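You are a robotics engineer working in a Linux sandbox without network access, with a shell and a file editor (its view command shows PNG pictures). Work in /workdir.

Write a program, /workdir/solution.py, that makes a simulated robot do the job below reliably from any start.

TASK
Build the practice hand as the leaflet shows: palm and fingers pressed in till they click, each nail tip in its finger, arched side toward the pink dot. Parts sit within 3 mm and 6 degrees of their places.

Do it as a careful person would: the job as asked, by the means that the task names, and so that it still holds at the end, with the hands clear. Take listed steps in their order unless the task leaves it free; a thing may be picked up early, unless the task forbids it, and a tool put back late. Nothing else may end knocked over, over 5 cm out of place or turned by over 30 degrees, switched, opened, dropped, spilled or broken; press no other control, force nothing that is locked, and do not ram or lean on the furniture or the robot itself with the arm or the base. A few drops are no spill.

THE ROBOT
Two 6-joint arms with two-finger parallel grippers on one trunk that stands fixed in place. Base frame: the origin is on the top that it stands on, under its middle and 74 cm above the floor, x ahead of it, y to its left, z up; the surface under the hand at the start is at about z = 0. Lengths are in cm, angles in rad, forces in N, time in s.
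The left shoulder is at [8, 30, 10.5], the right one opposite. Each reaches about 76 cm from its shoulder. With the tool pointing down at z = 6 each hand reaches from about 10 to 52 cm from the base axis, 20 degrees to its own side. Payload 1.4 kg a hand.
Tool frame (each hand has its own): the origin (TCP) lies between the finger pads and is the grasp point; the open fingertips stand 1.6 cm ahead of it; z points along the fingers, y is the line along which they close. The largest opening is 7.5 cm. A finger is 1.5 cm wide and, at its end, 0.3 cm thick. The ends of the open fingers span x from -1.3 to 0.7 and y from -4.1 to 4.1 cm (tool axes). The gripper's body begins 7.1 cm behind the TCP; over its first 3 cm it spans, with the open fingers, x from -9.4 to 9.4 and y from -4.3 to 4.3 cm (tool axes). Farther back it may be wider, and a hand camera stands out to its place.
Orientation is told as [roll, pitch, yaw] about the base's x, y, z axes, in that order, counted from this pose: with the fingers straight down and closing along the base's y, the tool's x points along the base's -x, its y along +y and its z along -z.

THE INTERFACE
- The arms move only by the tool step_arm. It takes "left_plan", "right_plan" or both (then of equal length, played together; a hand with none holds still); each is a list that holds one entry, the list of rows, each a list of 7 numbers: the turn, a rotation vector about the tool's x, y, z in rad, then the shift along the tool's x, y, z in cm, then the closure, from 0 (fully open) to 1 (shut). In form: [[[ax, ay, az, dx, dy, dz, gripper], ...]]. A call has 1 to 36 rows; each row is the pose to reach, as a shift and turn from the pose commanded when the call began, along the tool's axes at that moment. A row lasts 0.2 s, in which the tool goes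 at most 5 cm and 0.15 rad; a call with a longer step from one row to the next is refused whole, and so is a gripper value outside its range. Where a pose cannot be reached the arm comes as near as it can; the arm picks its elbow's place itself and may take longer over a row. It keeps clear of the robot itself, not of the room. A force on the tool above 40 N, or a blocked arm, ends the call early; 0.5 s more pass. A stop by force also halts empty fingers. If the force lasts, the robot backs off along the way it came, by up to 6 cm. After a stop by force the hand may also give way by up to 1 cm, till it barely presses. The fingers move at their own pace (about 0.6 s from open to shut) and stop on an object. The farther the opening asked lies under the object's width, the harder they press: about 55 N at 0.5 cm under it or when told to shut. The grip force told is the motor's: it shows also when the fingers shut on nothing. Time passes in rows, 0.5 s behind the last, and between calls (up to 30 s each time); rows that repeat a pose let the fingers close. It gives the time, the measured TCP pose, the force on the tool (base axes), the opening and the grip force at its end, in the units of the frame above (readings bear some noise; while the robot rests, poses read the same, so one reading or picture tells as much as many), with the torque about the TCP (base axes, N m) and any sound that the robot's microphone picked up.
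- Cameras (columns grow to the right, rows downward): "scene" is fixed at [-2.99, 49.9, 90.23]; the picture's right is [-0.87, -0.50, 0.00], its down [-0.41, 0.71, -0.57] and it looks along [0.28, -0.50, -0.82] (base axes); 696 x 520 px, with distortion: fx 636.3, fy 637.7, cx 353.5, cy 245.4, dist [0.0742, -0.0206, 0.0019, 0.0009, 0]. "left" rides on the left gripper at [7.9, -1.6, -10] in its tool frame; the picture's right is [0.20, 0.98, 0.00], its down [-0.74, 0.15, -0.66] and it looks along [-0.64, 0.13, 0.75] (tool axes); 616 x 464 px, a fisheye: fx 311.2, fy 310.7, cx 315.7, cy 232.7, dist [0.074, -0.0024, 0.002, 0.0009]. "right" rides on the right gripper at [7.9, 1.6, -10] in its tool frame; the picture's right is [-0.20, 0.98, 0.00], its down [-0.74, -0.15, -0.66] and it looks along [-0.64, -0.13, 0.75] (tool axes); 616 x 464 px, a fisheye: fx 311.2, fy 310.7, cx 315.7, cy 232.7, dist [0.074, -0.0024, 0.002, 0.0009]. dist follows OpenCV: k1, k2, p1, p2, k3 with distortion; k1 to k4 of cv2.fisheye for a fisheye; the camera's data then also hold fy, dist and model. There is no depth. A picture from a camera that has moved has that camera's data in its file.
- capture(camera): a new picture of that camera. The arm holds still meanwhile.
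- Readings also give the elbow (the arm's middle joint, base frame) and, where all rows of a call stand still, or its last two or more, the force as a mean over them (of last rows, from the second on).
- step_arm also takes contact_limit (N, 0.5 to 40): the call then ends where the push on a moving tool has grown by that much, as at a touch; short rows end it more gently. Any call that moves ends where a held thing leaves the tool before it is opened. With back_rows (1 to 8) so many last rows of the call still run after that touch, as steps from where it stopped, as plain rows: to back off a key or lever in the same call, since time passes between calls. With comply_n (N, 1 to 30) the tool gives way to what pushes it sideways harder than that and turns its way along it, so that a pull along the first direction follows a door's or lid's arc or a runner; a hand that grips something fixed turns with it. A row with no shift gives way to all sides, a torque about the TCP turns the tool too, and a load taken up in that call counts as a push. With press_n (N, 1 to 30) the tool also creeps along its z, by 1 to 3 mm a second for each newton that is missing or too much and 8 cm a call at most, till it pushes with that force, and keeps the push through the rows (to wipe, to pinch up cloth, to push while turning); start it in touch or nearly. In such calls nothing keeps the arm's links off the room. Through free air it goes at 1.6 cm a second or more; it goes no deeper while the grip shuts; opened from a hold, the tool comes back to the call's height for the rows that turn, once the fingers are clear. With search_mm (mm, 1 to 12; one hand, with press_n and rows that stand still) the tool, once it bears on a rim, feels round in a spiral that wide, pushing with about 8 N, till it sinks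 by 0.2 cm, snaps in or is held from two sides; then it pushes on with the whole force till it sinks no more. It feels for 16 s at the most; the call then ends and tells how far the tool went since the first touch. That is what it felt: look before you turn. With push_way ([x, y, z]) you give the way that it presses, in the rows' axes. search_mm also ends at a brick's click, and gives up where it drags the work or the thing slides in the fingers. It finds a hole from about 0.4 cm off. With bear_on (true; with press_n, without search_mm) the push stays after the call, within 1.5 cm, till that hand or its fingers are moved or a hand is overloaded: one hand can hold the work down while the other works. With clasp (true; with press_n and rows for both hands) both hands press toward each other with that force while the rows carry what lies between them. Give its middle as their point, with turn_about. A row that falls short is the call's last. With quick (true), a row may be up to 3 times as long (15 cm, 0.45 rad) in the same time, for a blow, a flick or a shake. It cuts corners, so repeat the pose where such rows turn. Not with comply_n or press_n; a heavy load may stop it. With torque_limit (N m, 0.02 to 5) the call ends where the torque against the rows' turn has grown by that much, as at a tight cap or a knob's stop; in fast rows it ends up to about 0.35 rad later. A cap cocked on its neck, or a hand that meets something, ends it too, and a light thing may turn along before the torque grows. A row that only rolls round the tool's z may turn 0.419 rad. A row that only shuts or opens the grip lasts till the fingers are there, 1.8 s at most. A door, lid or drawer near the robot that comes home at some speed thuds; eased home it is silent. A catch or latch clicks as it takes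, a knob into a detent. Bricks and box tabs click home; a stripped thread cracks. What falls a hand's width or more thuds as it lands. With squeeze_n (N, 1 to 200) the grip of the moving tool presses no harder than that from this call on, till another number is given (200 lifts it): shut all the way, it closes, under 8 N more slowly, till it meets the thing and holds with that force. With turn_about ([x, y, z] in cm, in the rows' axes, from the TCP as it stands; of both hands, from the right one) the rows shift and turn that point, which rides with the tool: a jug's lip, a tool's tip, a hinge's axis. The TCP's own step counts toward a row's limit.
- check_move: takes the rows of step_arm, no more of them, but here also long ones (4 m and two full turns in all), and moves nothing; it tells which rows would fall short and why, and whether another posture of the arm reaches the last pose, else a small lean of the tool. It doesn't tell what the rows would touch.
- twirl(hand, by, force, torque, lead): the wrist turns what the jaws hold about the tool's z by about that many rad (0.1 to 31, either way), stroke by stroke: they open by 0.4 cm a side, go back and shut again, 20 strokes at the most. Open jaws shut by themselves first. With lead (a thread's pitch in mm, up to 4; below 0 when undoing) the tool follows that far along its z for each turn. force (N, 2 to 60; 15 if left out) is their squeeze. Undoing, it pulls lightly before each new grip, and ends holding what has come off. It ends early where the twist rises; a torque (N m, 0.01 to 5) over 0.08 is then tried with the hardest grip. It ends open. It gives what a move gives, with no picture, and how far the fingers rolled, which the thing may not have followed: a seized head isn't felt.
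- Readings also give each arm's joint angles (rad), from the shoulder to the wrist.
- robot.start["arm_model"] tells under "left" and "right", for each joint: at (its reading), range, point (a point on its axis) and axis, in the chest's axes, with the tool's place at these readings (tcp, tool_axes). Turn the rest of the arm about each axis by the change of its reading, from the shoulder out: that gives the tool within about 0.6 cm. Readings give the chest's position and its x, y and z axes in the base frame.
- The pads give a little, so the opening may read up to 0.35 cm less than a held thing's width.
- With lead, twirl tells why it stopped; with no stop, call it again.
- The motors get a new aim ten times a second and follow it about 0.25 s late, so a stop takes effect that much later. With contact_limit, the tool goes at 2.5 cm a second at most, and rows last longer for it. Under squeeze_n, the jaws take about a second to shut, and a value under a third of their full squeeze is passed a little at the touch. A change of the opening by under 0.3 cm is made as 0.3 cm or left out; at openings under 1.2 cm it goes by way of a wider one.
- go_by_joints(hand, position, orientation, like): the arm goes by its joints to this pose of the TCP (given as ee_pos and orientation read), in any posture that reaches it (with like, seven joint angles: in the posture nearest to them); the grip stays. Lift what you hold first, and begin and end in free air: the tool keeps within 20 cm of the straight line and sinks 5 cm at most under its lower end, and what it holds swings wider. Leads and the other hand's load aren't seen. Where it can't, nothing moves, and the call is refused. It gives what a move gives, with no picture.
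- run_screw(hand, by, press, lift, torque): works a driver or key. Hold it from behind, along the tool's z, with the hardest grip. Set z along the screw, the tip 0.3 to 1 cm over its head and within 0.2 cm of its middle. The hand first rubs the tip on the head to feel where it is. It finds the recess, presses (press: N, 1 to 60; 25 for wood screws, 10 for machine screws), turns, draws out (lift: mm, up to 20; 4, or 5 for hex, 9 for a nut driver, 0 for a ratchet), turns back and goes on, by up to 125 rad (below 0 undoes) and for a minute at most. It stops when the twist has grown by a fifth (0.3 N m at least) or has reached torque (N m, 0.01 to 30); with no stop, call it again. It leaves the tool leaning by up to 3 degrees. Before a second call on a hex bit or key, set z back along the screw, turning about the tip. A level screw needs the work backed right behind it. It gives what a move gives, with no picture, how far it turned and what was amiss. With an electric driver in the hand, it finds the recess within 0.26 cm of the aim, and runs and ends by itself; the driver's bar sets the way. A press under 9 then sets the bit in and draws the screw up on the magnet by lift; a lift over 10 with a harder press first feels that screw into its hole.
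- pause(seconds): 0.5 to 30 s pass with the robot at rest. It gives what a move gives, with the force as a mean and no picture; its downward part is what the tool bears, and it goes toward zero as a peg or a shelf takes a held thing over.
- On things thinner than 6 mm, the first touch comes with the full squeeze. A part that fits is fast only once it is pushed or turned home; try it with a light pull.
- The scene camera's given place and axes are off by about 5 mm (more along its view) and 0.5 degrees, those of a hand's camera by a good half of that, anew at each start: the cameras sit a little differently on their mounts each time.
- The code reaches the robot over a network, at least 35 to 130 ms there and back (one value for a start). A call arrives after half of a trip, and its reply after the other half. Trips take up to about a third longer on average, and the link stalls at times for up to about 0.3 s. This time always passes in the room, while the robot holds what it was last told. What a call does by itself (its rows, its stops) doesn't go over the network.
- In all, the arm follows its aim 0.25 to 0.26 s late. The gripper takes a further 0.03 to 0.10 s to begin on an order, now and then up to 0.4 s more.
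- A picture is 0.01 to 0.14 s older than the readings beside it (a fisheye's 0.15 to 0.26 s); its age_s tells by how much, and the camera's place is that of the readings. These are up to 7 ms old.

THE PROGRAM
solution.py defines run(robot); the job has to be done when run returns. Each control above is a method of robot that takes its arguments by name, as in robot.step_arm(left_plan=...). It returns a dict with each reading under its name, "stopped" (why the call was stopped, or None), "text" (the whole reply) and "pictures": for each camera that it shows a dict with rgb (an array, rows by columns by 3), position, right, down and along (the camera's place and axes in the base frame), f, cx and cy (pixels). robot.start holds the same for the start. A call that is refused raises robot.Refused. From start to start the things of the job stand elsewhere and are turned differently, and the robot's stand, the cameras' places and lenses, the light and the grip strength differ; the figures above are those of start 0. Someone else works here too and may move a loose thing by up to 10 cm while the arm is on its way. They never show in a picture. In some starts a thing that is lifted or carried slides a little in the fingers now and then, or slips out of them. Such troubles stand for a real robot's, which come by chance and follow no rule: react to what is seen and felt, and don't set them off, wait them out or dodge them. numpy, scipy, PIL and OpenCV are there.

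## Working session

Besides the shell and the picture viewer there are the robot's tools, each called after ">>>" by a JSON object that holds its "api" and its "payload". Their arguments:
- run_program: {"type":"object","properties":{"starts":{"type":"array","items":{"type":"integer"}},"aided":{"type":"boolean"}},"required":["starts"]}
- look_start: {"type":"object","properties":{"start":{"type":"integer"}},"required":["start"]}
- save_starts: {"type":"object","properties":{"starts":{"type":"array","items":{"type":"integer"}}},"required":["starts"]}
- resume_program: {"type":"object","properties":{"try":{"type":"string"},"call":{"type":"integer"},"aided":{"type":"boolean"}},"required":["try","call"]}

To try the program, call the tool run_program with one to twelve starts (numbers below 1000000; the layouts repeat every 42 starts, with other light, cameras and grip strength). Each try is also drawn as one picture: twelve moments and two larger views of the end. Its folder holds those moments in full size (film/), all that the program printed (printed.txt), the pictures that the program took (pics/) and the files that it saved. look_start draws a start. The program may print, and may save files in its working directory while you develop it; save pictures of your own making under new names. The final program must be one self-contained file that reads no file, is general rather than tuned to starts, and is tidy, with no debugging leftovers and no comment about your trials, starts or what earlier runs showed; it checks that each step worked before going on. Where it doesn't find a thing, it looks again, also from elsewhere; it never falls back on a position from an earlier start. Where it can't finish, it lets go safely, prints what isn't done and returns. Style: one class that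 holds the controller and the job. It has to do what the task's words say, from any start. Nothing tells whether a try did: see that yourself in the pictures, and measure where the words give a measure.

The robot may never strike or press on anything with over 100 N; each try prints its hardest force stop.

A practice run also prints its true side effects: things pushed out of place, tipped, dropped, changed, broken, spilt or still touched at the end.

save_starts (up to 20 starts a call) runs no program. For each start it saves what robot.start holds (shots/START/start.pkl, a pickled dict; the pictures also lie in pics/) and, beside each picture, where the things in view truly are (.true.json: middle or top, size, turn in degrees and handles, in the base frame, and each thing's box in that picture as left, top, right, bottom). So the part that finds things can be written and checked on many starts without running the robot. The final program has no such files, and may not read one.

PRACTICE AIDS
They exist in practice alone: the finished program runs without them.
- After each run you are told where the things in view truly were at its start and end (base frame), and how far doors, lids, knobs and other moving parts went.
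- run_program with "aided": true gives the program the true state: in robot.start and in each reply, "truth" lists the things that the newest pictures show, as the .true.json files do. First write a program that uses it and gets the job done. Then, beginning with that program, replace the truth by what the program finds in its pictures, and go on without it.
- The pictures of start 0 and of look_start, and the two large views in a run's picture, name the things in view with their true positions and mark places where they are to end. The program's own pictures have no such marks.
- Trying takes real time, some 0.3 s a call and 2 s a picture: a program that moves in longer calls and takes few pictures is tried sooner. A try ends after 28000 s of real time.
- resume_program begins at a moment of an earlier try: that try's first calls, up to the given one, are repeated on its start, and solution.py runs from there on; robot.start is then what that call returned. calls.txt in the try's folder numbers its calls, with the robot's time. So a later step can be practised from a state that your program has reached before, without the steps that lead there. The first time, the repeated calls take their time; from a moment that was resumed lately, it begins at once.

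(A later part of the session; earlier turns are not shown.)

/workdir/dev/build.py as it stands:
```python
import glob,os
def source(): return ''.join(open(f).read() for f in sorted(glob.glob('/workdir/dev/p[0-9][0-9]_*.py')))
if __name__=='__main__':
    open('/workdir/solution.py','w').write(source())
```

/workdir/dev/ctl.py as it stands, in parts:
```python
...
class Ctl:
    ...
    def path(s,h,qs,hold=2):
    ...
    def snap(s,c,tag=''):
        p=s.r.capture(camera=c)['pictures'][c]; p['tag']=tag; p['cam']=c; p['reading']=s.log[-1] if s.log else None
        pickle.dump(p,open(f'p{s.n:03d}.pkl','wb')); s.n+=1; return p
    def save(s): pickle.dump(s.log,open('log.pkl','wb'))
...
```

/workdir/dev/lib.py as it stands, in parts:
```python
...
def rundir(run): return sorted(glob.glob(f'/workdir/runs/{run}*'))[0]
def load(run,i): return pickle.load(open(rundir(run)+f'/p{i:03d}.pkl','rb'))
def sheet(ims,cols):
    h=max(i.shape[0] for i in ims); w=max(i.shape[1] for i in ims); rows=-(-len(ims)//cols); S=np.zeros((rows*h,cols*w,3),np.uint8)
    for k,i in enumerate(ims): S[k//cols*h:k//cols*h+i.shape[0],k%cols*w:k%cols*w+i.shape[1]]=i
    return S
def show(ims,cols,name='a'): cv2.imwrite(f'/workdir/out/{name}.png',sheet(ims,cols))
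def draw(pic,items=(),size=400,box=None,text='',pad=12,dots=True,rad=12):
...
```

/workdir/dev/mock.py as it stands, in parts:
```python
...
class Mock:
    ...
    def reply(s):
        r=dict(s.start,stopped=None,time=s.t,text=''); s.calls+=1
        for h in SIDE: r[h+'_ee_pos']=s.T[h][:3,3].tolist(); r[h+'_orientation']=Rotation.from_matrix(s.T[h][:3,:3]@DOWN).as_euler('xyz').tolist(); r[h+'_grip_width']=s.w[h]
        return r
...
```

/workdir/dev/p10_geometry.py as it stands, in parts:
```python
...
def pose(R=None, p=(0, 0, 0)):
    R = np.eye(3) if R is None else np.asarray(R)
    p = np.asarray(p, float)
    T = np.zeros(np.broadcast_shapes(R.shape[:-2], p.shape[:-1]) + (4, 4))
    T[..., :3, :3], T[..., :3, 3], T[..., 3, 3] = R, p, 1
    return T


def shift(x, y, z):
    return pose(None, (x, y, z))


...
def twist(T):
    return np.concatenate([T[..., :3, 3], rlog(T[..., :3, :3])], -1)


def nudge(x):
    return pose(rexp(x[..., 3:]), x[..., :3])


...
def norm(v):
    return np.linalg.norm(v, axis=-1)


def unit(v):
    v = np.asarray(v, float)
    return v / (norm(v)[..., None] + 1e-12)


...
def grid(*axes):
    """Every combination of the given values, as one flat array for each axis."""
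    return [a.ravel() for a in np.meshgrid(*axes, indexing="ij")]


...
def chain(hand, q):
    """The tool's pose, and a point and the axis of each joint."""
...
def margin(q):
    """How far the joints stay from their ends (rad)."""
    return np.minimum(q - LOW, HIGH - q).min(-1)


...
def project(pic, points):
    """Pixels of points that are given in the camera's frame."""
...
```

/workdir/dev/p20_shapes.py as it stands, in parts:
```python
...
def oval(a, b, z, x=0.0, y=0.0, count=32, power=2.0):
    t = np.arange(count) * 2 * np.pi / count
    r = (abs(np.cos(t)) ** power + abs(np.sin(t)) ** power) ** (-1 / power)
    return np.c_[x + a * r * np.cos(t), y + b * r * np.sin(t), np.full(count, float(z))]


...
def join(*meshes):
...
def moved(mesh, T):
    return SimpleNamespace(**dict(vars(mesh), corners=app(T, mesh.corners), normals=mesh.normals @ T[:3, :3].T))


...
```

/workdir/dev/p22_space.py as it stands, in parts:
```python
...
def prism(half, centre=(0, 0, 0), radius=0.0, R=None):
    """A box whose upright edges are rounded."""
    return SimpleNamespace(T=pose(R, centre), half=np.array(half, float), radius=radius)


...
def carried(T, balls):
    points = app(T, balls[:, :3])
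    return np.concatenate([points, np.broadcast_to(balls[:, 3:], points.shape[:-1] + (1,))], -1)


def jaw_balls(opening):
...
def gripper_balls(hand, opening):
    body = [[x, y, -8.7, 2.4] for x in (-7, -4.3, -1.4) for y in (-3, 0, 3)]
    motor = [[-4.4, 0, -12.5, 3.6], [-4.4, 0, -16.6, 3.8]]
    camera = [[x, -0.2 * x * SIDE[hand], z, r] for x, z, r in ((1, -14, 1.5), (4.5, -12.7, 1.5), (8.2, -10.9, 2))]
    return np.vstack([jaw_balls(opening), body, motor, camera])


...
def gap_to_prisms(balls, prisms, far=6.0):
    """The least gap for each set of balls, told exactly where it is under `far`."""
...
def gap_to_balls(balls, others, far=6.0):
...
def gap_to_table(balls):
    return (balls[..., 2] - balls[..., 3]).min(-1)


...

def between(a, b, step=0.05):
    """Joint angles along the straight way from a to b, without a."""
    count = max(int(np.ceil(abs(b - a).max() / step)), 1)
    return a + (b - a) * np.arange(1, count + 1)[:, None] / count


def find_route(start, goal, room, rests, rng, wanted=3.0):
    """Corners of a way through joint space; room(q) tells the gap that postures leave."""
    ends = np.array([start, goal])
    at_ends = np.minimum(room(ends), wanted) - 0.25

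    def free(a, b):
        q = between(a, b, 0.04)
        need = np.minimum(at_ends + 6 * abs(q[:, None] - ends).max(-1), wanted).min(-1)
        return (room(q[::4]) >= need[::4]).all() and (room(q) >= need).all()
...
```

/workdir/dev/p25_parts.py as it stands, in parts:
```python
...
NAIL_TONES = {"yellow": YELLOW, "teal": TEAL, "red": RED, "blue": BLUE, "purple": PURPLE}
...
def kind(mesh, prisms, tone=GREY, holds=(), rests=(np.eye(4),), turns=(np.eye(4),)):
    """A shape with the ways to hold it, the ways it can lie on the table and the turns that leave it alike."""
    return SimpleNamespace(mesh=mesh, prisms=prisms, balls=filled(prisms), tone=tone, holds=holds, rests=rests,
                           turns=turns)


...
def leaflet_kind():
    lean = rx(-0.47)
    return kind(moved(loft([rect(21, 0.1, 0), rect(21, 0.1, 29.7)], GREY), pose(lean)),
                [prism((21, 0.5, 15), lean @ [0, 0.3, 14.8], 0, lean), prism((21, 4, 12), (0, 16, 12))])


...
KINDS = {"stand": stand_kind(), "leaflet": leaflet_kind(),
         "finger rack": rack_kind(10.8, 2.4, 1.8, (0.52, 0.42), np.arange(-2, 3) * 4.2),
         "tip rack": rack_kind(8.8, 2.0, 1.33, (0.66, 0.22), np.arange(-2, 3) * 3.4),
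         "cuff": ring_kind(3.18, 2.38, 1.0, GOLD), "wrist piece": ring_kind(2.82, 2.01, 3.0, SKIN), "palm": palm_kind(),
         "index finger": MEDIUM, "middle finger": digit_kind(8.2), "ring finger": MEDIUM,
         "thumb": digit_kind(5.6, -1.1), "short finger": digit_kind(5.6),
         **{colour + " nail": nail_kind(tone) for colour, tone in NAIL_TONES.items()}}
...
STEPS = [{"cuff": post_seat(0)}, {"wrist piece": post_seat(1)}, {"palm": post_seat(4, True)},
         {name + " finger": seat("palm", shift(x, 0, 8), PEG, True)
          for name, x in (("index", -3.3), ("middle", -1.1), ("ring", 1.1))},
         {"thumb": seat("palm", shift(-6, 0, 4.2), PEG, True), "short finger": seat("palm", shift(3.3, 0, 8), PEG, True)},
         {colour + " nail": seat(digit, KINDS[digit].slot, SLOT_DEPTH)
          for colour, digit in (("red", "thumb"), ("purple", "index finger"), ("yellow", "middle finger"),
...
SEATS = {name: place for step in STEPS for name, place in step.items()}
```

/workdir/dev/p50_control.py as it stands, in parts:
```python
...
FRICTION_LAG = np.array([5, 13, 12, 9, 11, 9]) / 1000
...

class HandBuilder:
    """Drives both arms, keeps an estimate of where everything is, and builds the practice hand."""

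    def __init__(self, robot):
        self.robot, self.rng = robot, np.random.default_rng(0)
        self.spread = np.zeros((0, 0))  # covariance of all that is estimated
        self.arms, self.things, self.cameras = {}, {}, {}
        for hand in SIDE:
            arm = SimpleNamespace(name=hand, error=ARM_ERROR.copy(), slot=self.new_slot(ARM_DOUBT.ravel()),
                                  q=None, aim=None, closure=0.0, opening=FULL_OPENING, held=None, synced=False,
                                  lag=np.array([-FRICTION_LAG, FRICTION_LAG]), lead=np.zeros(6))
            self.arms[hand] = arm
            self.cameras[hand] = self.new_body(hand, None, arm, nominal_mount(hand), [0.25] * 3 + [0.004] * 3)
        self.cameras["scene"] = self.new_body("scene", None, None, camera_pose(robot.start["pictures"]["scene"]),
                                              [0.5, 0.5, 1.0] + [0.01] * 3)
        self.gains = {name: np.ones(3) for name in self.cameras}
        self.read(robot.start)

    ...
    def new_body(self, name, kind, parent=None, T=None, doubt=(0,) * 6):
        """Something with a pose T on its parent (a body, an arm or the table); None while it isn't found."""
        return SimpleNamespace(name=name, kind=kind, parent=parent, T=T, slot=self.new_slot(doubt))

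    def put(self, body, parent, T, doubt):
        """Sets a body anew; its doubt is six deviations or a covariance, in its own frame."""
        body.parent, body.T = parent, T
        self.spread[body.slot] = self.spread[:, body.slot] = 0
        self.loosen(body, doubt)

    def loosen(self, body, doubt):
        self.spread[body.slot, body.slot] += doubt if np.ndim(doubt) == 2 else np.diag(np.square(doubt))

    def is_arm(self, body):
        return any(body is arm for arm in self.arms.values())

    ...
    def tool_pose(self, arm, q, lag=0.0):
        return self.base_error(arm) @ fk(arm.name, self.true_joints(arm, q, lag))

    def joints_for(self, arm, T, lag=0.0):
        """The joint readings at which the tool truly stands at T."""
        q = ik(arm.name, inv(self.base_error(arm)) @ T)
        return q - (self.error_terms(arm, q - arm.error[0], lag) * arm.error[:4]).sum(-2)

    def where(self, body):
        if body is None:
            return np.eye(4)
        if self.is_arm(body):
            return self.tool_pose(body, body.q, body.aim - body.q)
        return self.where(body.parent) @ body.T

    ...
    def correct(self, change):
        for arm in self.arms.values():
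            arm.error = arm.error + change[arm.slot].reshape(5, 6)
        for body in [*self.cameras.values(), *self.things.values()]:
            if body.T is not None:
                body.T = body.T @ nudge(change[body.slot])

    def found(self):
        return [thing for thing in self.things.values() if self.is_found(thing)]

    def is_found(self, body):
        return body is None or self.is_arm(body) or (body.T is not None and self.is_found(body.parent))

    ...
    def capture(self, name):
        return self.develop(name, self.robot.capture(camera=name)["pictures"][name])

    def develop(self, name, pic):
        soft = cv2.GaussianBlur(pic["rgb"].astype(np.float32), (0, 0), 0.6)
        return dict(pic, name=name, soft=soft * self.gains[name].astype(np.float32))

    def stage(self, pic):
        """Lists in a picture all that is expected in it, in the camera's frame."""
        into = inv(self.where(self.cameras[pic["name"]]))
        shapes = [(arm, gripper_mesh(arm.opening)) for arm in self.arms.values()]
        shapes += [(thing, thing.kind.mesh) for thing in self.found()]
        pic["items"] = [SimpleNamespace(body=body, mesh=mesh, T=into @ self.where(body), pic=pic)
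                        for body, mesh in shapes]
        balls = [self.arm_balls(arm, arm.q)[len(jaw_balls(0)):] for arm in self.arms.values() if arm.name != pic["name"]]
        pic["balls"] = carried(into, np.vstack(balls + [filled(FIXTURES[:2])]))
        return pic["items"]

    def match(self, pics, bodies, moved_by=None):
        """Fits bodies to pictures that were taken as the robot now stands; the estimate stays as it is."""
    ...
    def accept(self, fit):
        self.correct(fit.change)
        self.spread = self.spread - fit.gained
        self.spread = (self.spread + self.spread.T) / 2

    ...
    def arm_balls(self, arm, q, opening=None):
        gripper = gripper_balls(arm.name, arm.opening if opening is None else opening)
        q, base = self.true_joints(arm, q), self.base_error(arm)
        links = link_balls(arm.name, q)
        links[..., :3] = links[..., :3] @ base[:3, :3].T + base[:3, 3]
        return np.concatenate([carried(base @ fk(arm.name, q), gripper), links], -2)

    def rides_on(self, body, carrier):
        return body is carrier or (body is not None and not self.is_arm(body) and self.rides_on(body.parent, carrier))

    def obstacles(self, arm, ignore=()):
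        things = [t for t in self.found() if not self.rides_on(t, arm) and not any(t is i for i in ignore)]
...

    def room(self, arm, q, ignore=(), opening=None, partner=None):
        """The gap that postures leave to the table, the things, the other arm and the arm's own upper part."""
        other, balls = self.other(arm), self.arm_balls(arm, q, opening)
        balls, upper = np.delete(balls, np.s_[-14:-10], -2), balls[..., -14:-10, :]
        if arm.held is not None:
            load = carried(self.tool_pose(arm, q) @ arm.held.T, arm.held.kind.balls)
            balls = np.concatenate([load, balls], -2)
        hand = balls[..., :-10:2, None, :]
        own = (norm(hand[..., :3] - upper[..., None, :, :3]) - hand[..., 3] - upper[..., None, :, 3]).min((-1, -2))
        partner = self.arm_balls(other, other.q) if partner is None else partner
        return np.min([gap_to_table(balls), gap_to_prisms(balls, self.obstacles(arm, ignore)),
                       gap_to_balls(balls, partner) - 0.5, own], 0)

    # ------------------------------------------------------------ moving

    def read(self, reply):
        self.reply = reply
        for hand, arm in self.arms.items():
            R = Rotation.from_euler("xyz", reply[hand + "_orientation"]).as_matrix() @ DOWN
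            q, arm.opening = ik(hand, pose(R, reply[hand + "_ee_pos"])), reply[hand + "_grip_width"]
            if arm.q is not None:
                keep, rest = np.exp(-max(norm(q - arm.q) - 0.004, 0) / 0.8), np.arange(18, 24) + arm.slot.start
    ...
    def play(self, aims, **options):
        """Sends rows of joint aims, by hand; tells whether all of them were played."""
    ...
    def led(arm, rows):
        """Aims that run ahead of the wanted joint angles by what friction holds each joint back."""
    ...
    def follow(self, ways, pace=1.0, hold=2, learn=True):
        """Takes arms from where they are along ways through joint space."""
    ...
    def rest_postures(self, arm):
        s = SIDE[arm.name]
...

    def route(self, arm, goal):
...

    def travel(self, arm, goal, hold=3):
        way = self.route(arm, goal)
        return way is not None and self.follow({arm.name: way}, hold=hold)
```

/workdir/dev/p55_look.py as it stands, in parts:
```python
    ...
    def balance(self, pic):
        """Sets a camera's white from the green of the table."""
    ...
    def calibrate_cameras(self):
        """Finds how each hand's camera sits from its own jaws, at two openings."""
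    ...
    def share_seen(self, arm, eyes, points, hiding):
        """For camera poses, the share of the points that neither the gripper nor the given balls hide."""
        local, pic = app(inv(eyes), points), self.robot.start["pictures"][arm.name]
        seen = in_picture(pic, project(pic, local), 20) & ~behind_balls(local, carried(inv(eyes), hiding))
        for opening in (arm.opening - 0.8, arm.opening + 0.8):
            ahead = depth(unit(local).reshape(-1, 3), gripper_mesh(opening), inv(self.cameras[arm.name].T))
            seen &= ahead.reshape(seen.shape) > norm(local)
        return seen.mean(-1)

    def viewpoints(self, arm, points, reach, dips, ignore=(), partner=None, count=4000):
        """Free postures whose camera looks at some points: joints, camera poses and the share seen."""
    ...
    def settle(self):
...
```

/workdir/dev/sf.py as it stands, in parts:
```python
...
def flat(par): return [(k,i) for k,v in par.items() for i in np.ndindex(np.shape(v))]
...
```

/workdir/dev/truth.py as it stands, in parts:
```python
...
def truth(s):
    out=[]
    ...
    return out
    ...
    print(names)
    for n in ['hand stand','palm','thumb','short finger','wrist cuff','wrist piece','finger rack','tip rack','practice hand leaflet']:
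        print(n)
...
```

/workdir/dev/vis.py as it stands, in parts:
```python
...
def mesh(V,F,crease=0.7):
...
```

```bash
cd /workdir/dev; head -5 ../runs/014_start27/calls.txt; python - <<'E'
s=open('p25_parts.py').read()
s=s.replace("[prism((21, 0.5, 15), lean @ [0, 0.3, 14.8], 0, lean), prism((21, 4, 12), (0, 16, 12))])","[prism((21, 2, 14), lean @ [0, 1.8, 16], 0, lean), prism((21, 2, 2), (0, 2, 2)),\n                 prism((21, 4, 12), (0, 16, 12))])")
open('p25_parts.py','w').write(s)
s=open('p22_space.py').read()
s=s.replace('''def between(a, b''','''NOBODY = np.zeros((0, 4))
JAW_BALLS = len(jaw_balls(0))


def between(a, b''').replace("rng, wanted=3.0","rng, wanted=2.3")
open('p22_space.py','w').write(s)
s=open('p50_control.py').read()
s=s.replace("[len(jaw_balls(0)):]","[JAW_BALLS:]")
a=s.index("    def room(self"); b=s.index("    # ------------------------------------------------------------ moving")
s=s[:a]+'''    def room(self, arm, q, ignore=(), opening=None, partner=None):
        """The gap that postures leave to the table, the things, the other arm and the arm's own upper part."""
        other, balls = self.other(arm), self.arm_balls(arm, q, opening)
        balls[..., JAW_BALLS:, 3] += 0.7
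        balls, upper = np.delete(balls, np.s_[-14:-10], -2), balls[..., -14:-10, :]
        if arm.held is not None and not any(arm.held is i for i in ignore):
            balls = np.concatenate([carried(self.tool_pose(arm, q) @ arm.held.T, arm.held.kind.balls), balls], -2)
        hand = balls[..., :-10:2, None, :]
        own = (norm(hand[..., :3] - upper[..., None, :, :3]) - hand[..., 3] - upper[..., None, :, 3]).min((-1, -2))
        partner = self.arm_balls(other, other.q) if partner is None else partner
        return np.min([gap_to_table(balls), gap_to_prisms(balls, self.obstacles(arm, ignore), 3.0),
                       gap_to_balls(balls, partner, 3.0), own + 0.7], 0)

'''+s[b:]
s=s.replace('''        self.gains = {name''','''        self.lenses = robot.start["pictures"]
        self.gains = {name''')
s=s.replace('''opening=FULL_OPENING, held=None, synced=False,
                                  lag=''','''opening=FULL_OPENING, held=None, hold=None,
                                  synced=False, lag=''').replace("lag=np.array([-FRICTION_LAG, FRICTION_LAG]), lead=np.zeros(6))","lag=np.array([-FRICTION_LAG, FRICTION_LAG]), lead=np.zeros(6))")
a=s.index("    def travel(self")
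s=s[:a]+'''    def park(self, arm):
        rest = self.rest_postures(arm)[0]
        if abs(arm.q - rest).max() > 0.05:
            way = self.route(arm, rest)
            if way is None or not self.follow({arm.name: way}, hold=0):
                raise Trouble(f"the {arm.name} arm can't go to its rest")

    def travel(self, arm, goal, onward=()):
        """Takes an arm to a posture; the other makes way if it stands near that or the onward postures."""
        other = self.other(arm)
        balls = self.arm_balls(arm, np.vstack([goal, *onward]))
        if other.held is None and gap_to_balls(balls, self.arm_balls(other, other.q)).min() < 2.5:
            self.park(other)
        way = self.route(arm, goal)
        if way is None and other.held is None:
            self.park(other)
            way = self.route(arm, goal)
        if way is None:
            raise Trouble(f"no free way for the {arm.name} arm")
        if not self.follow({arm.name: way}):
            raise Trouble(f"the {arm.name} arm was stopped: {self.reply['stopped']}")

    def line(self, arm, *corners):
        """Joint angles that take the tool straight from pose to pose, beginning where it is."""
        poses = [self.where(arm)]
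        for corner in corners:
            start, step = poses[-1], twist(inv(poses[-1]) @ corner)
            count = 1 + int(norm(step[:3]) / 0.5 + norm(step[3:]) / 0.05)
            poses += list(start @ nudge(np.linspace(0, 1, count + 1)[1:, None] * step))
        return np.clip(self.joints_for(arm, np.array(poses[1:])), LOW, HIGH)

    def glide(self, arm, *corners, pace=0.2, learn=False):
        return self.follow({arm.name: self.line(arm, *corners)}, pace, learn=learn)

    def set_jaws(self, arm, opening):
        arm.closure = float(np.clip(1 - opening / FULL_OPENING, 0, 1))
        self.play({arm.name: [arm.aim] * 2})
'''
s=s.replace('''class HandBuilder:''','''class Trouble(Exception):
    """A step went wrong, and is to be tried again."""


class HandBuilder:''')
open('p50_control.py','w').write(s)
s=open('p55_look.py').read()
s=s.replace('self.robot.start["pictures"][arm.name]','self.lenses[arm.name]')
open('p55_look.py','w').write(s)
E
cat > p60_plan.py <<'E'

    # ------------------------------------------------------------ choosing grips

    @staticmethod
    def pushing(arm, q, point, force):
        """How far the aims have to lie beyond the joints for the tool to bear on a point with a force (N)."""
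        _, points, axes = chain(arm.name, q)
        return (np.cross(axes, point[..., None, :] - points) * force).sum(-1) / 100 / STIFFNESS

    def passing_costs(self, arm, tools, holds, ignore):
        """For each hold: how awkward its row of tool poses is for an arm; infinite if one can't be reached."""
        q = self.joints_for(arm, tools)
        slack, costs = margin(q).min(-1), np.full(len(q), np.inf)
        openings = np.array([hold.opening for hold in holds])
        for opening in np.unique(openings[slack > 0.04]):
            k = np.flatnonzero((slack > 0.04) & (openings == opening))
            gaps = self.room(arm, q[k], ignore, opening, NOBODY).min(-1)
            costs[k] = np.where(gaps > 0.02, 0.05 / slack[k] + 0.1 / (abs(gaps) + 0.08), np.inf)
        return costs

    def pick_costs(self, arm, part, holds):
        tools = self.where(part) @ np.array([hold.T for hold in holds])
        tools = np.stack([tools @ shift(0, 0, -4), tools @ shift(0, 0, -1.5), tools, shift(0, 0, 2.5) @ tools], 1)
        return self.passing_costs(arm, tools, holds, [part])

    def seat_pose(self, part):
        return self.where(self.things[SEATS[part.name].base]) @ SEATS[part.name].T

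    def place_costs(self, arm, part, holds):
        """The cost of seating a part with each hold (rows) in each of its like turns (columns)."""
        place, seat, costs = SEATS[part.name], self.seat_pose(part), []
        for turned in part.kind.turns:
            held = turned @ np.array([hold.T for hold in holds])
            tools = seat @ np.stack([shift(0, -1.5, place.depth + 2.3) @ held, shift(0, 0, place.depth) @ held, held,
                                     held @ shift(0, 0, -1.5), held @ shift(0, 0, -3.5)], 1)
            cost = self.passing_costs(arm, tools, holds, [part]) + 0.8 * np.arccos(np.clip(-held[:, 2, 2], -1, 1)) ** 2
            if place.clicks:
                q = self.joints_for(arm, tools[:, 2])
                cost += 6 * np.maximum(-margin(q + self.pushing(arm, q, seat[:3, 3], -30 * Z)), 0)
            costs.append(cost)
        return np.transpose(costs)

    def choose_pick(self, part):
        """The arm and the hold to take a part with; it is handed over where no one hold does for both ends."""
        holds, choices = part.kind.holds, []
        own = np.array([hold.cost for hold in holds])
        picks = {hand: self.pick_costs(arm, part, holds) + own for hand, arm in self.arms.items()}
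        for hand, arm in self.arms.items():
            k = np.flatnonzero(np.isfinite(picks[hand]))
            if len(k):
                costs = picks[hand][k] + self.place_costs(arm, part, [holds[i] for i in k]).min(1)
                choices.append((costs.min(), arm, holds[k[costs.argmin()]]))
        if choices and min(choice[0] for choice in choices) > HANDOVER_COST + 1.5:
            for hand, arm in self.arms.items():
                passing = self.plan_handover(arm, part, holds, picks[hand])
                if passing:
                    choices.append((passing.cost, arm, passing.given))
        cost, arm, hold = min(choices, key=lambda choice: choice[0], default=(np.inf, None, None))
        return SimpleNamespace(part=part, cost=cost, arm=arm, hold=hold)

    def plan_handover(self, giver, part, holds, costs):
        """Two holds that leave each other room, and a place in the air where both arms reach them."""
        taker, takes = self.other(giver), part.kind.holds
        onward = np.minimum(self.place_costs(taker, part, takes).min(1), 3 * HANDOVER_COST) + [hold.cost for hold in takes]

        def shortlist(arm, holds, costs, opened):
            order = np.argsort(costs + self.rng.uniform(0, 1, len(costs)))[:45]
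            order = order[np.isfinite(costs[order])]
            return order, [carried(holds[k].T, gripper_balls(arm.name, holds[k].opening if opened else holds[k].width))
                           for k in order]

        gives, given_balls = shortlist(giver, holds, costs, True)
        taken, taken_balls = shortlist(taker, takes, onward, True)
        pairs = []
        for i, a in zip(gives, given_balls):
            b = np.array(taken_balls)[:, :, None]
            gaps = (norm(b[..., :3] - a[:, :3]) - b[..., 3] - a[:, 3]).min((1, 2))
            pairs += [(costs[i] + onward[j] + 0.4 / gap, i, j) for j, gap in zip(taken, gaps) if gap > 0.3]
        for cost, i, j in sorted(pairs)[:10]:
            place = self.meeting_place(giver, part, holds[i], takes[j])
            if place is not None:
                return SimpleNamespace(cost=cost + HANDOVER_COST, given=holds[i], taken=takes[j], place=place)
        return None

    def meeting_place(self, giver, part, given, taken):
        taker, count = self.other(giver), 3000
        places = pose(Rotation.random(count, self.rng).as_matrix(), self.rng.uniform([20, -15, 14], [42, 18, 36], (count, 3)))
        back = np.array([np.eye(4), shift(0, 0, -5)])
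        give = self.joints_for(giver, places[:, None] @ given.T @ back)
        take = self.joints_for(taker, places[:, None] @ taken.T @ back)
        slack = np.minimum(margin(give), margin(take)).min(1)
        k = np.argsort(-slack)[:60]
        k = k[slack[k] > 0.1]
        if not len(k):
            return None
        a, b = self.arm_balls(giver, give[k, 0])[:, JAW_BALLS:, None], self.arm_balls(taker, take[k, 0])[:, None, -14:]
        c, d = self.arm_balls(taker, take[k, 0])[:, JAW_BALLS:, None], self.arm_balls(giver, give[k, 0])[:, None, -14:]
        gaps = np.min([(norm(a[..., :3] - b[..., :3]) - a[..., 3] - b[..., 3]).min((1, 2)),
                       (norm(c[..., :3] - d[..., :3]) - c[..., 3] - d[..., 3]).min((1, 2)),
                       self.room(giver, give[k], [part], None, NOBODY).min(1),
                       self.room(taker, take[k], [part], None, NOBODY).min(1),
                       gap_to_prisms(np.c_[places[k, :3, 3], np.full(len(k), 8.0)][:, None], self.obstacles(giver, [part]))], 0)
        merit = np.where(gaps > 2.5, np.minimum(slack[k], 0.4) - 0.01 * places[k, 2, 3], -np.inf)
        return places[k[merit.argmax()]] if np.isfinite(merit.max()) else None
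E
sed -i 's/^PICTURE_DOUBT = \(.*\)$/PICTURE_DOUBT = \1\nHANDOVER_COST = 2.5/' p50_control.py
cat > dev.py <<'E'
from lib import *
from truth import truth
def truth_things(tr):
    "name -> world pose, in my frames"
    out={}; R=lambda t:rz(t['yaw']*d2r); med=[]
    for t in tr:
        n=t['name']; c=np.array(t['centre'],float); flat=pose(R(t),[c[0],c[1],0])
        if n=='hand stand': out['stand']=flat
        elif 'leaflet' in n: out['leaflet']=flat@shift(0,-9.65,0)
        elif 'rack' in n or n=='wrist piece': out[n]=flat
        elif n=='wrist cuff': out['cuff']=flat
        elif n=='palm': out[n]=pose(R(t)@rx(1.655),c)@shift(1.3,0,-4)
        elif n=='thumb': out[n]=pose(R(t)@rx(86*d2r)@rz(.18),c)@shift(.55,0,-2.2)
        elif n=='short finger': out[n]=pose(R(t)@rx(-np.pi/2),c)@shift(0,0,-2.2)
        elif 'nail' in n and 'tip rack' not in out: out['tip rack']=flat@shift(-3.4*(list(NAIL_TONES).index(n.split()[0])-2),0,0)
    return out
class Counter:
    def __init__(s,robot,n=0): s.r=robot; s.n=n; s.start=robot.start; s.Refused=robot.Refused
    def __getattr__(s,k):
        f=getattr(s.r,k)
        def g(**kw): s.n+=1; return f(**kw)
        return g
class Dev(HandBuilder):
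    n=0
    def save_pic(s,pic,tag,**kw):
        d={k:v for k,v in pic.items() if k not in('soft','items','balls')}; cam=s.cameras[pic['name']]
        d.update(tag=tag,eye=s.where(cam),mount=cam.T,gains=s.gains[pic['name']],arms={h:dict(q=a.q,aim=a.aim,opening=a.opening,T=s.where(a)) for h,a in s.arms.items()},things={t.name:s.where(t) for t in s.found()},time=s.reply['time'],**kw)
        pickle.dump(d,open(f'p{s.n:03d}.pkl','wb')); s.n+=1
    def from_truth(s,tr):
        W=truth_things(tr)
        for n,k in KINDS.items():
            s.things[n]=s.things.get(n) or s.new_body(n,k)
            if n in W: s.lay(s.things[n],W[n],0.3,0.04)
        for n,(rack,T) in RACKED.items():
            if rack in W: s.put(s.things[n],s.things[rack],T,IN_SEAT)
    def checkpoint(s,tag):
        d={k:v for k,v in vars(s).items() if k!='robot'}; d['calls']=s.robot.n; pickle.dump(d,open(f'c_{tag.replace(" ","_")}.pkl','wb')); print(f'== checkpoint {tag}: call {s.robot.n} t={s.reply["time"]:.0f}')
    @classmethod
    def restore(c,robot,run,tag):
        s=c.__new__(c); d=pickle.load(open(rundir(run)+f'/c_{tag.replace(" ","_")}.pkl','rb')); s.robot=Counter(robot,d.pop('calls')); vars(s).update(d)
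        for t in s.things.values(): t.kind=KINDS[t.name]
        return s
E
cat >> p25_parts.py <<'E'
RACKED = {**{name + " finger": ("finger rack", shift(x, 0, 1.8)) for name, x in (("index", -4.2), ("ring", 4.2), ("middle", 8.4))},
          **{colour + " nail": ("tip rack", shift(3.4 * (k - 2), 0, 0.42)) for k, colour in enumerate(NAIL_TONES)}}
IN_SEAT = [0.04, 0.04, 0.02, 0.02, 0.02, 0.03]
E
python - <<'E'
s=open('/workdir/dev/p50_control.py').read()
s=s.replace('''    def is_arm(self, body):''','''    def lay(self, body, T, far, turned, rolled=0.01):
        """Sets a body on the table, unsure by `far` along it, `turned` about the upright, `rolled` about its own z."""
        into = np.kron(np.eye(2), T[:3, :3].T)
        doubt = into @ np.diag(np.square([far, far, 0.015, 0.004, 0.004, turned])) @ into.T
        doubt[5, 5] += rolled ** 2
        self.put(body, None, T, doubt)

    def is_arm(self, body):''')
open('/workdir/dev/p50_control.py','w').write(s)
E
cat > t_plan.py <<'E'
from dev import *
from mock import Mock
for n in map(int,sys.argv[1:]):
    s=Dev(Mock(n)); s.from_truth(truth(n))
    if not s.is_found(s.things['stand']): continue
    for a in s.arms.values(): a.q=a.aim=s.rest_postures(a)[0]
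    out=[]
    for step in STEPS:
        left=[s.things[k] for k in step]
        while left:
            t=time.time(); C=[s.choose_pick(p) for p in left if s.is_found(p)]
            if C:
                c=min(C,key=lambda c:c.cost); p=c.part
                if c.hold is None: out.append(f'{p.name[:4]}:NONE')
                else:
                    d=s.place_costs(c.arm,p,[c.hold]).min()
                    out.append(f"{p.name[:4]}:{c.arm.name[0]}{'' if d<c.cost else 'H'}{c.cost:.1f}/{np.arccos(-c.hold.T[2,2])/d2r:.0f}"+(f'({time.time()-t:.0f}s)' if time.time()-t>3 else ''))
            else: p=left[0]
            left=[x for x in left if x is not p]; s.put(p,s.things[SEATS[p.name].base],SEATS[p.name].T,IN_SEAT)
    print(n,' '.join(out))
E
(python t_plan.py 0 1 5 7 10 12 13 14 15 16 17 >/tmp/o1 2>&1 & python t_plan.py 21 22 23 25 26 27 28 29 32 33 34 37 40 > /tmp/o2 2>&1; wait); cat /tmp/o1 /tmp/o2
```

```text
1 1.4 s go_by_joints
2 2.2 s go_by_joints
3 5.6 s step_arm
4 5.7 s capture
5 7.5 s step_arm
0 cuff:l0.8/15 wris:l0.5/15 palm:lH3.2/90 inde:l0.5/30 ring:r0.8/45 midd:r0.9/45 shor:lH4.3/105 thum:rH4.6/90 blue:r1.0/40 teal:r1.1/50 red :l1.7/40 yell:lH11.4/40 purp:lH11.3/40
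1 cuff:r1.0/30 wris:l0.5/15 palm:rH3.2/90 inde:r0.7/45 ring:r0.7/30 midd:r0.9/45 shor:rH4.8/75 thum:lH5.5/90 blue:l1.0/40 red :l1.0/40 teal:r1.0/40 yell:l1.2/50 purp:l1.3/50
5 cuff:l0.8/15 wris:r0.6/0 palm:rH3.2/90 inde:r0.5/30 ring:r0.6/30 midd:l1.4/60 thum:lHinf/45 shor:rHinf/60 yell:l1.0/50 teal:l1.1/50 purp:rH11.3/40 blue:rH11.3/40 red :rH11.4/40
7 wris:l0.6/15 palm:lH3.5/120 inde:l0.5/30 ring:l0.9/45 midd:l1.4/60 thum:rH4.7/90 shor:lH4.8/105 blue:r1.1/50 teal:r1.3/50 red :lH6.6/40 yell:lH11.4/40 purp:lH11.3/40
10 cuff:r0.9/15 wris:l0.6/30 palm:NONE inde:r0.5/30 ring:r0.7/30 midd:rH11.0/30 shor:lH4.5/105 thum:rH5.1/75 red :rH6.6/10 yell:rH6.7/20 purp:rH11.4/40 teal:r2.2/40 blue:rH11.4/30
12 cuff:l0.9/15 wris:l0.5/15 palm:rH3.1/135 inde:r0.7/45 ring:r0.8/30 midd:r1.0/45 shor:rH4.3/105 thum:rH5.4/105 blue:l0.9/40 red :l1.0/30 teal:r1.0/40 purp:l1.9/40 yell:r1.1/50
13 cuff:l1.0/0 wris:l0.5/15 palm:lH3.8/105 inde:l0.5/30 ring:l0.6/30 midd:l2.0/30 shor:rH5.7/90 thum:lH7.4/90 yell:rH6.6/40 teal:rH11.3/40 red :rH11.3/40 blue:rH11.4/40 purp:lH11.4/40
14 cuff:l0.8/15 wris:l0.5/15 palm:lH4.0/135 inde:l0.6/30 ring:r0.6/30 midd:r0.8/30 shor:rH4.5/120 thum:rH5.4/105 teal:r0.9/40 blue:l0.9/30 yell:r1.0/40 red :l1.6/30 purp:lH11.4/40
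15 cuff:l0.9/15 wris:l0.5/15 palm:lH3.8/90 inde:l0.5/30 ring:l0.9/45 midd:l1.1/45 shor:lH4.4/90 thum:rH5.4/105 blue:r1.1/50 teal:r1.3/50 red :lH6.6/40 yell:rH11.4/40 purp:lH11.3/40
16 cuff:l0.9/15 wris:l0.5/15 palm:lH10.4/90 inde:l0.5/30 ring:l0.7/30 midd:l1.0/45 shor:rH4.6/90 thum:rH5.4/105 blue:r1.1/50 teal:r1.3/50 red :lH6.6/40 purp:rH11.4/40 yell:rH11.3/40
17 cuff:r0.8/15 wris:l0.6/15 palm:NONE inde:r0.5/30 ring:r0.7/30 midd:r1.5/30 thum:rH4.5/90 shor:rH5.8/75 red :l0.8/30 blue:l1.0/40 teal:l1.0/40 purp:l1.0/40 yell:l1.1/50
21 cuff:l0.9/30 wris:l0.6/30 palm:lH3.3/135 inde:r0.5/30 ring:r0.7/30 midd:r1.1/30 shor:rH4.8/105 red :l0.9/40 teal:l1.0/50 yell:l1.0/50 blue:l1.1/40 purp:l1.1/50
22 cuff:r0.9/15 wris:r1.0/45 palm:rH3.1/135 inde:r0.5/30 ring:r0.7/30 midd:r1.2/30 shor:rH4.6/90 thum:rH4.7/90 blue:l0.9/40 red :r1.0/30 purp:l1.0/40 yell:r1.0/40 teal:r1.1/40
23 cuff:l0.8/15 wris:l0.5/15 palm:lH10.4/90 inde:l0.5/30 ring:l0.9/45 midd:l1.0/45 thum:rH4.6/90 shor:NONE blue:r1.2/50 teal:r1.3/50 red :lH6.6/40 yell:rH11.4/30 purp:lH11.4/40
25 cuff:r0.9/30 wris:l0.5/15 palm:lH3.2/90 inde:r0.7/45 ring:r0.8/30 midd:r1.0/45 shor:rH4.3/105 thum:rH4.5/90 blue:l0.9/40 red :l1.0/40 teal:r1.0/40 yell:l1.2/50 purp:l1.3/50
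26 cuff:l0.9/15 wris:l0.5/15 palm:lH3.1/135 inde:r0.7/45 ring:r0.8/30 midd:r1.0/45 shor:rH4.3/105 thum:rH5.5/105 blue:l0.9/40 red :l1.0/40 teal:r1.1/40 yell:l1.2/50 purp:l1.3/50
27 cuff:l0.8/15 wris:l1.0/30 palm:lH3.1/105 inde:l0.6/30 ring:r0.7/30 midd:r0.9/45 shor:rH4.2/90 thum:rH4.6/90 teal:r0.9/40 blue:r0.9/40 red :l1.4/30 yell:l1.7/50 purp:lH11.4/40
28 cuff:r0.9/30 wris:l0.6/30 palm:rH3.2/135 inde:r0.5/30 ring:r0.7/30 midd:rH11.0/30 shor:rH4.9/120 thum:rHinf/45 red :l0.8/30 blue:l1.0/40 purp:l1.0/40 yell:r1.5/50 teal:r1.5/40
29 cuff:l0.9/30 wris:l0.5/15 palm:lH3.2/90 inde:l0.6/30 ring:r0.7/30 midd:r0.9/45 shor:rH4.5/120 thum:rH4.8/90 blue:l1.0/40 red :l1.0/30 teal:r1.0/40 purp:l2.0/40 yell:r1.1/50
32 cuff:r0.9/15 palm:lH3.3/135 inde:r0.5/30 ring:r0.7/30 midd:r0.8/30 shor:rH4.3/90 thum:rH5.4/90 teal:l0.9/40 red :l0.9/40 yell:l0.9/40 blue:l1.2/50 purp:rH11.4/30
33 cuff:l0.9/15 wris:l0.5/15 palm:lH3.2/105 inde:r0.7/45 ring:r0.9/45 midd:r2.0/30 shor:rH4.4/105 red :l1.0/40 blue:l1.0/40 teal:l1.1/50 yell:l1.2/50 purp:l1.3/50
34 cuff:l0.9/15 wris:l0.5/15 palm:lH3.7/120 inde:l0.5/30 ring:l0.7/30 midd:l1.0/45 shor:rH4.7/120 thum:lHinf/45 blue:r1.1/50 teal:r1.3/50 red :lH6.6/40 yell:lH11.3/40 purp:lH11.3/40
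37 cuff:r1.0/15 wris:l0.5/15 palm:NONE inde:r0.7/45 ring:r0.7/30 midd:r0.9/45 thum:lH5.4/90 shor:NONE blue:l1.0/40 red :l1.0/40 teal:r1.0/40 yell:l1.2/50 purp:l1.3/50
40 cuff:r0.9/15 wris:l0.6/30 palm:lH3.2/90 inde:r0.5/30 ring:r0.7/30 midd:r1.2/30 thum:rH4.6/90 shor:rH4.9/120 red :l0.8/30 blue:l1.0/40 purp:l1.0/40 teal:l1.1/40 yell:r1.3/50
```

```bash
cd /workdir/dev; cat >> p55_look.py <<'E'

    def watch(self, arm, points, reach, dips, ignore=(), partner=None, prefer=None):
        """Takes an arm's camera to where it sees some points well; prefer(ways) rates the sides to look from."""
        q, eyes, share = self.viewpoints(arm, points, reach, dips, ignore, partner, 8000)
        ways = eyes[:, :3, 3] - points.mean(0)
        merit = 3 * share - 0.06 * norm(ways) - 0.1 * norm(q - arm.q) + (prefer(unit(ways)) if prefer else 0)
        for k in np.argsort(-merit)[:4]:
            if share[k] > 0.5:
                way = self.route(arm, q[k])
                if way is not None:
                    return self.follow({arm.name: way})
        return False

    @staticmethod
    def quality(fit, body):
        """How well a body's outline lies on edges, from 0 to 1; a short outline counts for less."""
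        items = [item for item in fit.items if item.body is body]
        return sum(item.score * item.count for item in items) / (6 + sum(item.count for item in items))

    def recognise(self, pics, body, about, doubt, tries=6):
        """Takes in what pictures show of a body and those about it; `doubt` is how far it may have moved."""
        spread, T, best = self.spread, body.T, None
        for attempt in range(tries):
            self.spread = spread.copy()
            self.loosen(body, doubt * (0.03 if attempt == 0 else 1))
            body.T = T @ nudge(self.rng.multivariate_normal(np.zeros(6), doubt) * (attempt > 1))
            fit = self.match(pics, [body, *about])
            merit = self.quality(fit, body) - 0.03 * (attempt > 0)
            if best is None or merit > best[0]:
                best = merit, fit, self.spread, body.T
            if best[0] > 0.62 and (attempt > 0 or fit.strain < 30):
                break
        merit, fit, self.spread, body.T = best
        self.seen(pics, fit, body, attempt)  # DEV
        if merit < 0.4:
            self.spread, body.T = spread, T
            return False
        self.accept(fit)
        return True

    def study(self, arms, body, about, doubt):
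        self.settle()
        return self.recognise([self.capture(arm.name) for arm in arms], body, about, doubt)

    def family(self, body):
        """The things that belong with a body: all that stands on the same thing on the table."""
        while body.parent is not None and not self.is_arm(body.parent):
            body = body.parent
        return [thing for thing in self.found() if self.rides_on(thing, body)]
E
cat > p70_hands.py <<'E'

    # ------------------------------------------------------------ taking and handing over

    def close_in(self, arm, part, hold):
        """Brings open jaws round a part, by sight."""
        def tool(back=0.0):
            return self.where(part) @ hold.T @ shift(0, 0, -back)

        about = [thing for thing in self.family(part) if thing is not part]
        eyes = [arm, part.parent] if self.is_arm(part.parent) else [arm]
        self.set_jaws(arm, hold.opening)
        self.travel(arm, self.joints_for(arm, tool(4)), [self.joints_for(arm, tool())])
        if not self.study(eyes, part, about, SLIGHT):
            raise Trouble(f"the {part.name} isn't where it was")
        trim = np.zeros(3)
        for _ in range(3):
            self.glide(arm, shift(*trim) @ tool(2.5), shift(*trim) @ tool())
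            self.settle()
            miss = self.where(arm)[:3, 3] - tool()[:3, 3]
            print('   close_in miss', miss @ tool()[:3, :3] * 10, 'z %.1f' % (miss[2] * 10))  # DEV
            if abs(miss[2]) < 0.1 and norm(miss) < 0.2:
                break
            trim -= 0.8 * miss

    def grasp(self, arm, part, hold):
        T = inv(self.where(arm)) @ self.where(part)
        self.set_jaws(arm, 0)
        self.settle()
        print('   grasp width', arm.opening, hold.width)  # DEV
        if not hold.width - 0.7 < arm.opening < hold.width + 0.4:
            self.release(arm, hold.opening)
            raise Trouble(f"the jaws didn't close on the {part.name}")
        self.put(part, arm, shift(0, -app(T, hold.point)[1], 0) @ T, IN_HAND)
        arm.held, arm.hold = part, hold

    def release(self, arm, opening):
        """Opens the jaws and draws them back."""
        self.set_jaws(arm, opening)
        arm.held = arm.hold = None
        self.glide(arm, self.where(arm) @ shift(0, 0, -4))

    def pick(self, arm, part, hold):
        self.close_in(arm, part, hold)
        self.grasp(arm, part, hold)
        self.glide(arm, shift(0, 0, 1.6) @ self.where(arm), pace=0.1)
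        self.glide(arm, shift(0, 0, 2) @ self.where(arm))
        self.study([arm], part, [], IN_HAND)

    def present_hold(self, arm):
        return SimpleNamespace(**dict(vars(arm.hold), T=inv(arm.held.T)))

    def hand_over(self, giver):
        part, taker, hold = giver.held, self.other(giver), self.present_hold(giver)
        plan = self.plan_handover(giver, part, [hold], np.zeros(1))
        if plan is None:
            raise Trouble(f"no way to hand the {part.name} over")
        self.travel(giver, self.joints_for(giver, plan.place @ hold.T))
        self.close_in(taker, part, plan.taken)
        self.grasp(taker, part, plan.taken)
        self.release(giver, hold.opening)
        self.study([taker, giver], part, [], IN_HAND)

    # ------------------------------------------------------------ seating

    def run_up(self, arm, top, held, room):
        """A joint motion to lead into a downward stroke, so that no joint sticks or turns back in it."""
        ends = self.joints_for(arm, top @ np.array([np.eye(4), shift(0, 0, -1)]) @ held)
        offsets = self.rng.uniform([-room, -0.8, 1.0, -0.04, -0.04, -0.06], [room, 0, 1.8, 0.04, 0.04, 0.06], (600, 6))
        runs, slope = ends[0] - self.joints_for(arm, top @ nudge(offsets) @ held), ends[1] - ends[0]
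        along = np.where(abs(slope) > 0.003, runs * np.sign(slope), abs(runs))
        return runs[np.argmax(np.minimum(along / [0.012, 0.02, 0.02, 0.02, 0.02, 0.02], 1).sum(1))]

    def peck(self, arm, tools, run):
        """One smooth stroke through two tool poses, after drawing back by the run-up."""
        lag = np.where(run > 0, arm.lag[1], arm.lag[0])
        top, bottom = self.joints_for(arm, tools, lag)
        back = np.linspace(arm.q, top, 3)[1:].tolist() + np.linspace(top, top - run, 4)[1:].tolist()
        rows = np.vstack([back, top - run, np.linspace(top - run, top, 7)[1:], np.linspace(top, bottom, 5)[1:], bottom])
        arm.lead = np.clip(arm.aim - arm.q, *arm.lag)
        aims = self.led(arm, rows[:6])
        return self.play({arm.name: np.vstack([aims, rows[6:] + lag])})

    def offset(self, part):
        return twist(inv(self.seat_pose(part)) @ self.where(part))

    def enter(self, arm, part, eyes):
        """Pecks at a seat till the part is in its mouth, correcting by sight after each stroke."""
        place, trim = SEATS[part.name], np.zeros(6)
        about = self.family(self.things[place.base])
        mouth = shift(0, 0, place.depth)
        run = self.run_up(arm, self.seat_pose(part) @ mouth, inv(part.T), 0.25)
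        for attempt in range(14):
            heights = (0.7, 0.3) if attempt == 0 else (0.25, -0.65)
            frames = self.seat_pose(part) @ mouth @ pose(None, np.outer(heights, Z))
            self.peck(arm, frames @ nudge(trim) @ inv(part.T), run)
            self.settle()
            miss = twist(inv(frames[1]) @ self.where(part))
            self.recognise([self.capture(eye.name) for eye in eyes], part, about, IN_HAND)
            offset = self.offset(part)
            print('   peck', attempt, 'miss', fmt(miss), 'off', fmt(offset - mouth[2, 3] * np.eye(6)[2]))  # DEV
            if offset[2] < place.depth - 0.25:
                return
            trim -= 0.7 * miss * ([1, 1, 1, 1, 1, 1] if attempt == 0 else [1, 1, 0, 0, 0, 0.5])
        raise Trouble(f"the {part.name} doesn't go into its place")

    def press(self, arm, part):
        seat = self.seat_pose(part)
        q = self.joints_for(arm, shift(0, 0, -self.offset(part)[2]) @ self.where(arm))
        for force in (5, 10, 15, 20, 25, 30, 35, 42):
            aim = q + self.pushing(arm, q, seat[:3, 3], -force * Z)
            self.play({arm.name: np.vstack([np.linspace(arm.aim, aim, 4)[1:], aim])})
            print('   press', force, 'off', fmt(self.offset(part)), self.reply[arm.name + '_wrist_force'], self.reply['stopped'])  # DEV
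            if "click" in self.reply["text"] or self.reply["stopped"]:
                break
        self.play({arm.name: np.vstack([np.linspace(arm.aim, q, 5)[1:], q])})

    def insert(self, arm):
        part, other = arm.held, self.other(arm)
        place = SEATS[part.name]
        base = self.things[place.base]
        turned = part.kind.turns[self.place_costs(arm, part, [self.present_hold(arm)]).argmin()]
        self.put(part, arm, part.T @ inv(turned), IN_HAND)

        def tool(height, front=0.0):
            return self.seat_pose(part) @ shift(0, -front, height) @ inv(part.T)

        way = self.joints_for(arm, np.array([tool(place.depth + 2.3, 1.5), tool(place.depth), tool(0), tool(0) @ shift(0, 0, -4)]))
        self.travel(arm, way[0], way)
        mouth = self.seat_pose(part) @ shift(0, 0, place.depth)
        points = app(mouth, np.stack(grid([-0.6, 0.6], [-0.5], [0.1, 0.8, 1.5]), -1))
        own = unit((tool(place.depth) @ self.cameras[arm.name].T)[:3, 3] - mouth[:3, 3])
        self.watch(other, points, (11, 20), (0.15, 0.9), [part], self.arm_balls(arm, way).reshape(-1, 4),
                   lambda ways: norm(np.cross(ways, own)) - 0.5 * ways @ mouth[:3, 1])
        eyes = [arm, other]
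        self.study(eyes, part, self.family(base), IN_HAND)
        self.glide(arm, tool(place.depth + 1.5))
        self.enter(arm, part, eyes)
        self.glide(arm, tool(-0.3), pace=0.12)
        self.study(eyes, part, self.family(base), IN_HAND)
        print('   down', fmt(self.offset(part)))  # DEV
        if place.clicks:
            self.press(arm, part)
        opening = arm.hold.opening
        self.put(part, base, place.T @ nudge(self.offset(part)), IN_HAND)
        self.release(arm, opening)
        self.study(eyes, part, self.family(base), IN_HAND)
        print('   released', fmt(self.offset(part)))  # DEV
        self.put(part, base, place.T, IN_SEAT)

    def mount(self, part):
        choice = self.choose_pick(part)
        self.pick(choice.arm, part, choice.hold)
        for _ in range(3):
            arm = part.parent
            if np.isfinite(self.place_costs(arm, part, [self.present_hold(arm)]).min()):
                return self.insert(arm)
            self.hand_over(arm)
E
sed -i 's/^HANDOVER_COST = 2.5/HANDOVER_COST = 2.5\nIN_HAND = np.diag(np.square([0.15, 0.15, 0.15, 0.06, 0.06, 0.06]))\nSLIGHT = np.diag(np.square([0.1, 0.1, 0.02, 0.01, 0.01, 0.02]))/' p50_control.py
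python - <<'E'
s=open('/workdir/dev/dev.py').read()
s=s.replace('''        def g(**kw): s.n+=1; return f(**kw)''','''        def g(**kw):
            s.n+=1; r=f(**kw)
            new={x:r[x] for x in r if x not in s.start and x not in('truth','pictures','text') and 'mean' not in x}
            if new or r.get('stopped'): print('      !',s.n,k,r.get('stopped'),new)
            return r''')
s=s.replace('''    def from_truth(''','''    shots=0
    def seen(s,pics,fit,body,attempt):
        q=s.quality(fit,body); s.shots+=1
        print(f'      look {s.shots} {body.name[:6]} q{q:.2f} try{attempt} strain {fit.strain:.0f}',' '.join(f'{i.pic["name"][0]}:{i.body.name[:4]}{i.score*100:.0f}/{i.count}' for i in fit.items if i.count>15))
        ims=[]
        for p in pics:
            c=project(p,app(inv(s.where(s.cameras[p['name']]))@s.where(body),body.kind.mesh.corners)); m=(c.max(0)+c.min(0))/2; r=max((c.max(0)-c.min(0)).max()*0.6,55)
            m=np.clip(m,r if r<230 else 230,[616-min(r,230),464-min(r,230)])
            ims.append(draw(p,fit.items,400,np.r_[m-r,m+r],f'{s.shots} {p["name"]}',rad=10))
        cv2.imwrite(f'l{s.shots:03d}.jpg',sheet(ims,2))
    def begin(s,tr):
        for c in s.cameras: s.balance(s.develop(c,s.robot.start['pictures'][c]))
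        s.follow({h:[s.rest_postures(a)[0]] for h,a in s.arms.items()})
        tr=tr+s.robot.capture(camera='scene')['truth']; s.from_truth(tr); st=s.things['stand']; s.lay(st,st.T,.03,.005)
        s.calibrate_cameras()
        for h,a in s.arms.items():
            done=[]
            for k in range(5):
                s.watch(a,app(s.where(st),np.vstack([oval(6,6,1,count=8),[[0,0,7],[0,-4.4,1.5]]])),(20,30),(0.5,1.4),[st],prefer=lambda w:2*np.min([norm(w-x) for x in done],0) if done else 0)
                done.append(unit(s.where(s.cameras[h])[:3,3]-s.where(st)[:3,3]))
                s.settle(); pic=s.capture(h); f=s.match([pic],[st])
                if k==0: s.correct(f.change); f=s.match([pic],[st],f.change)
                if f.items and f.items[0].score>0.4: s.accept(f)
            s.park(a)
    def from_truth(''')
s+='''def start_no(): return int(os.getcwd().split('start')[-1])
'''
open('/workdir/dev/dev.py','w').write(s)
s=open('/workdir/dev/lib.py').read()
s+='''def fmt(x): return '(%5.1f %5.1f %5.1f|%4.1f %4.1f %4.1f)'%(*(x[:3]*10),*(x[3:]/d2r))
'''
open('/workdir/dev/lib.py','w').write(s)
E
cat > sl.py <<'E'
from lib import *
# sl.py run cols n n n  -> sheet of look pictures
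show([cv2.imread(rundir(sys.argv[1])+f'/l{int(n):03d}.jpg') for n in sys.argv[3:]],int(sys.argv[2]))
E
cat > ../solution.py <<'E'
import sys; sys.path.insert(0,'/workdir/dev')
from dev import *
def run(robot):
    s=Dev(Counter(robot)); s.begin(truth(start_no())); s.checkpoint('begin')
    for n in ('cuff','wrist piece','palm'):
        s.mount(s.things[n]); s.checkpoint(n)
E
```

```text
(no output)
```

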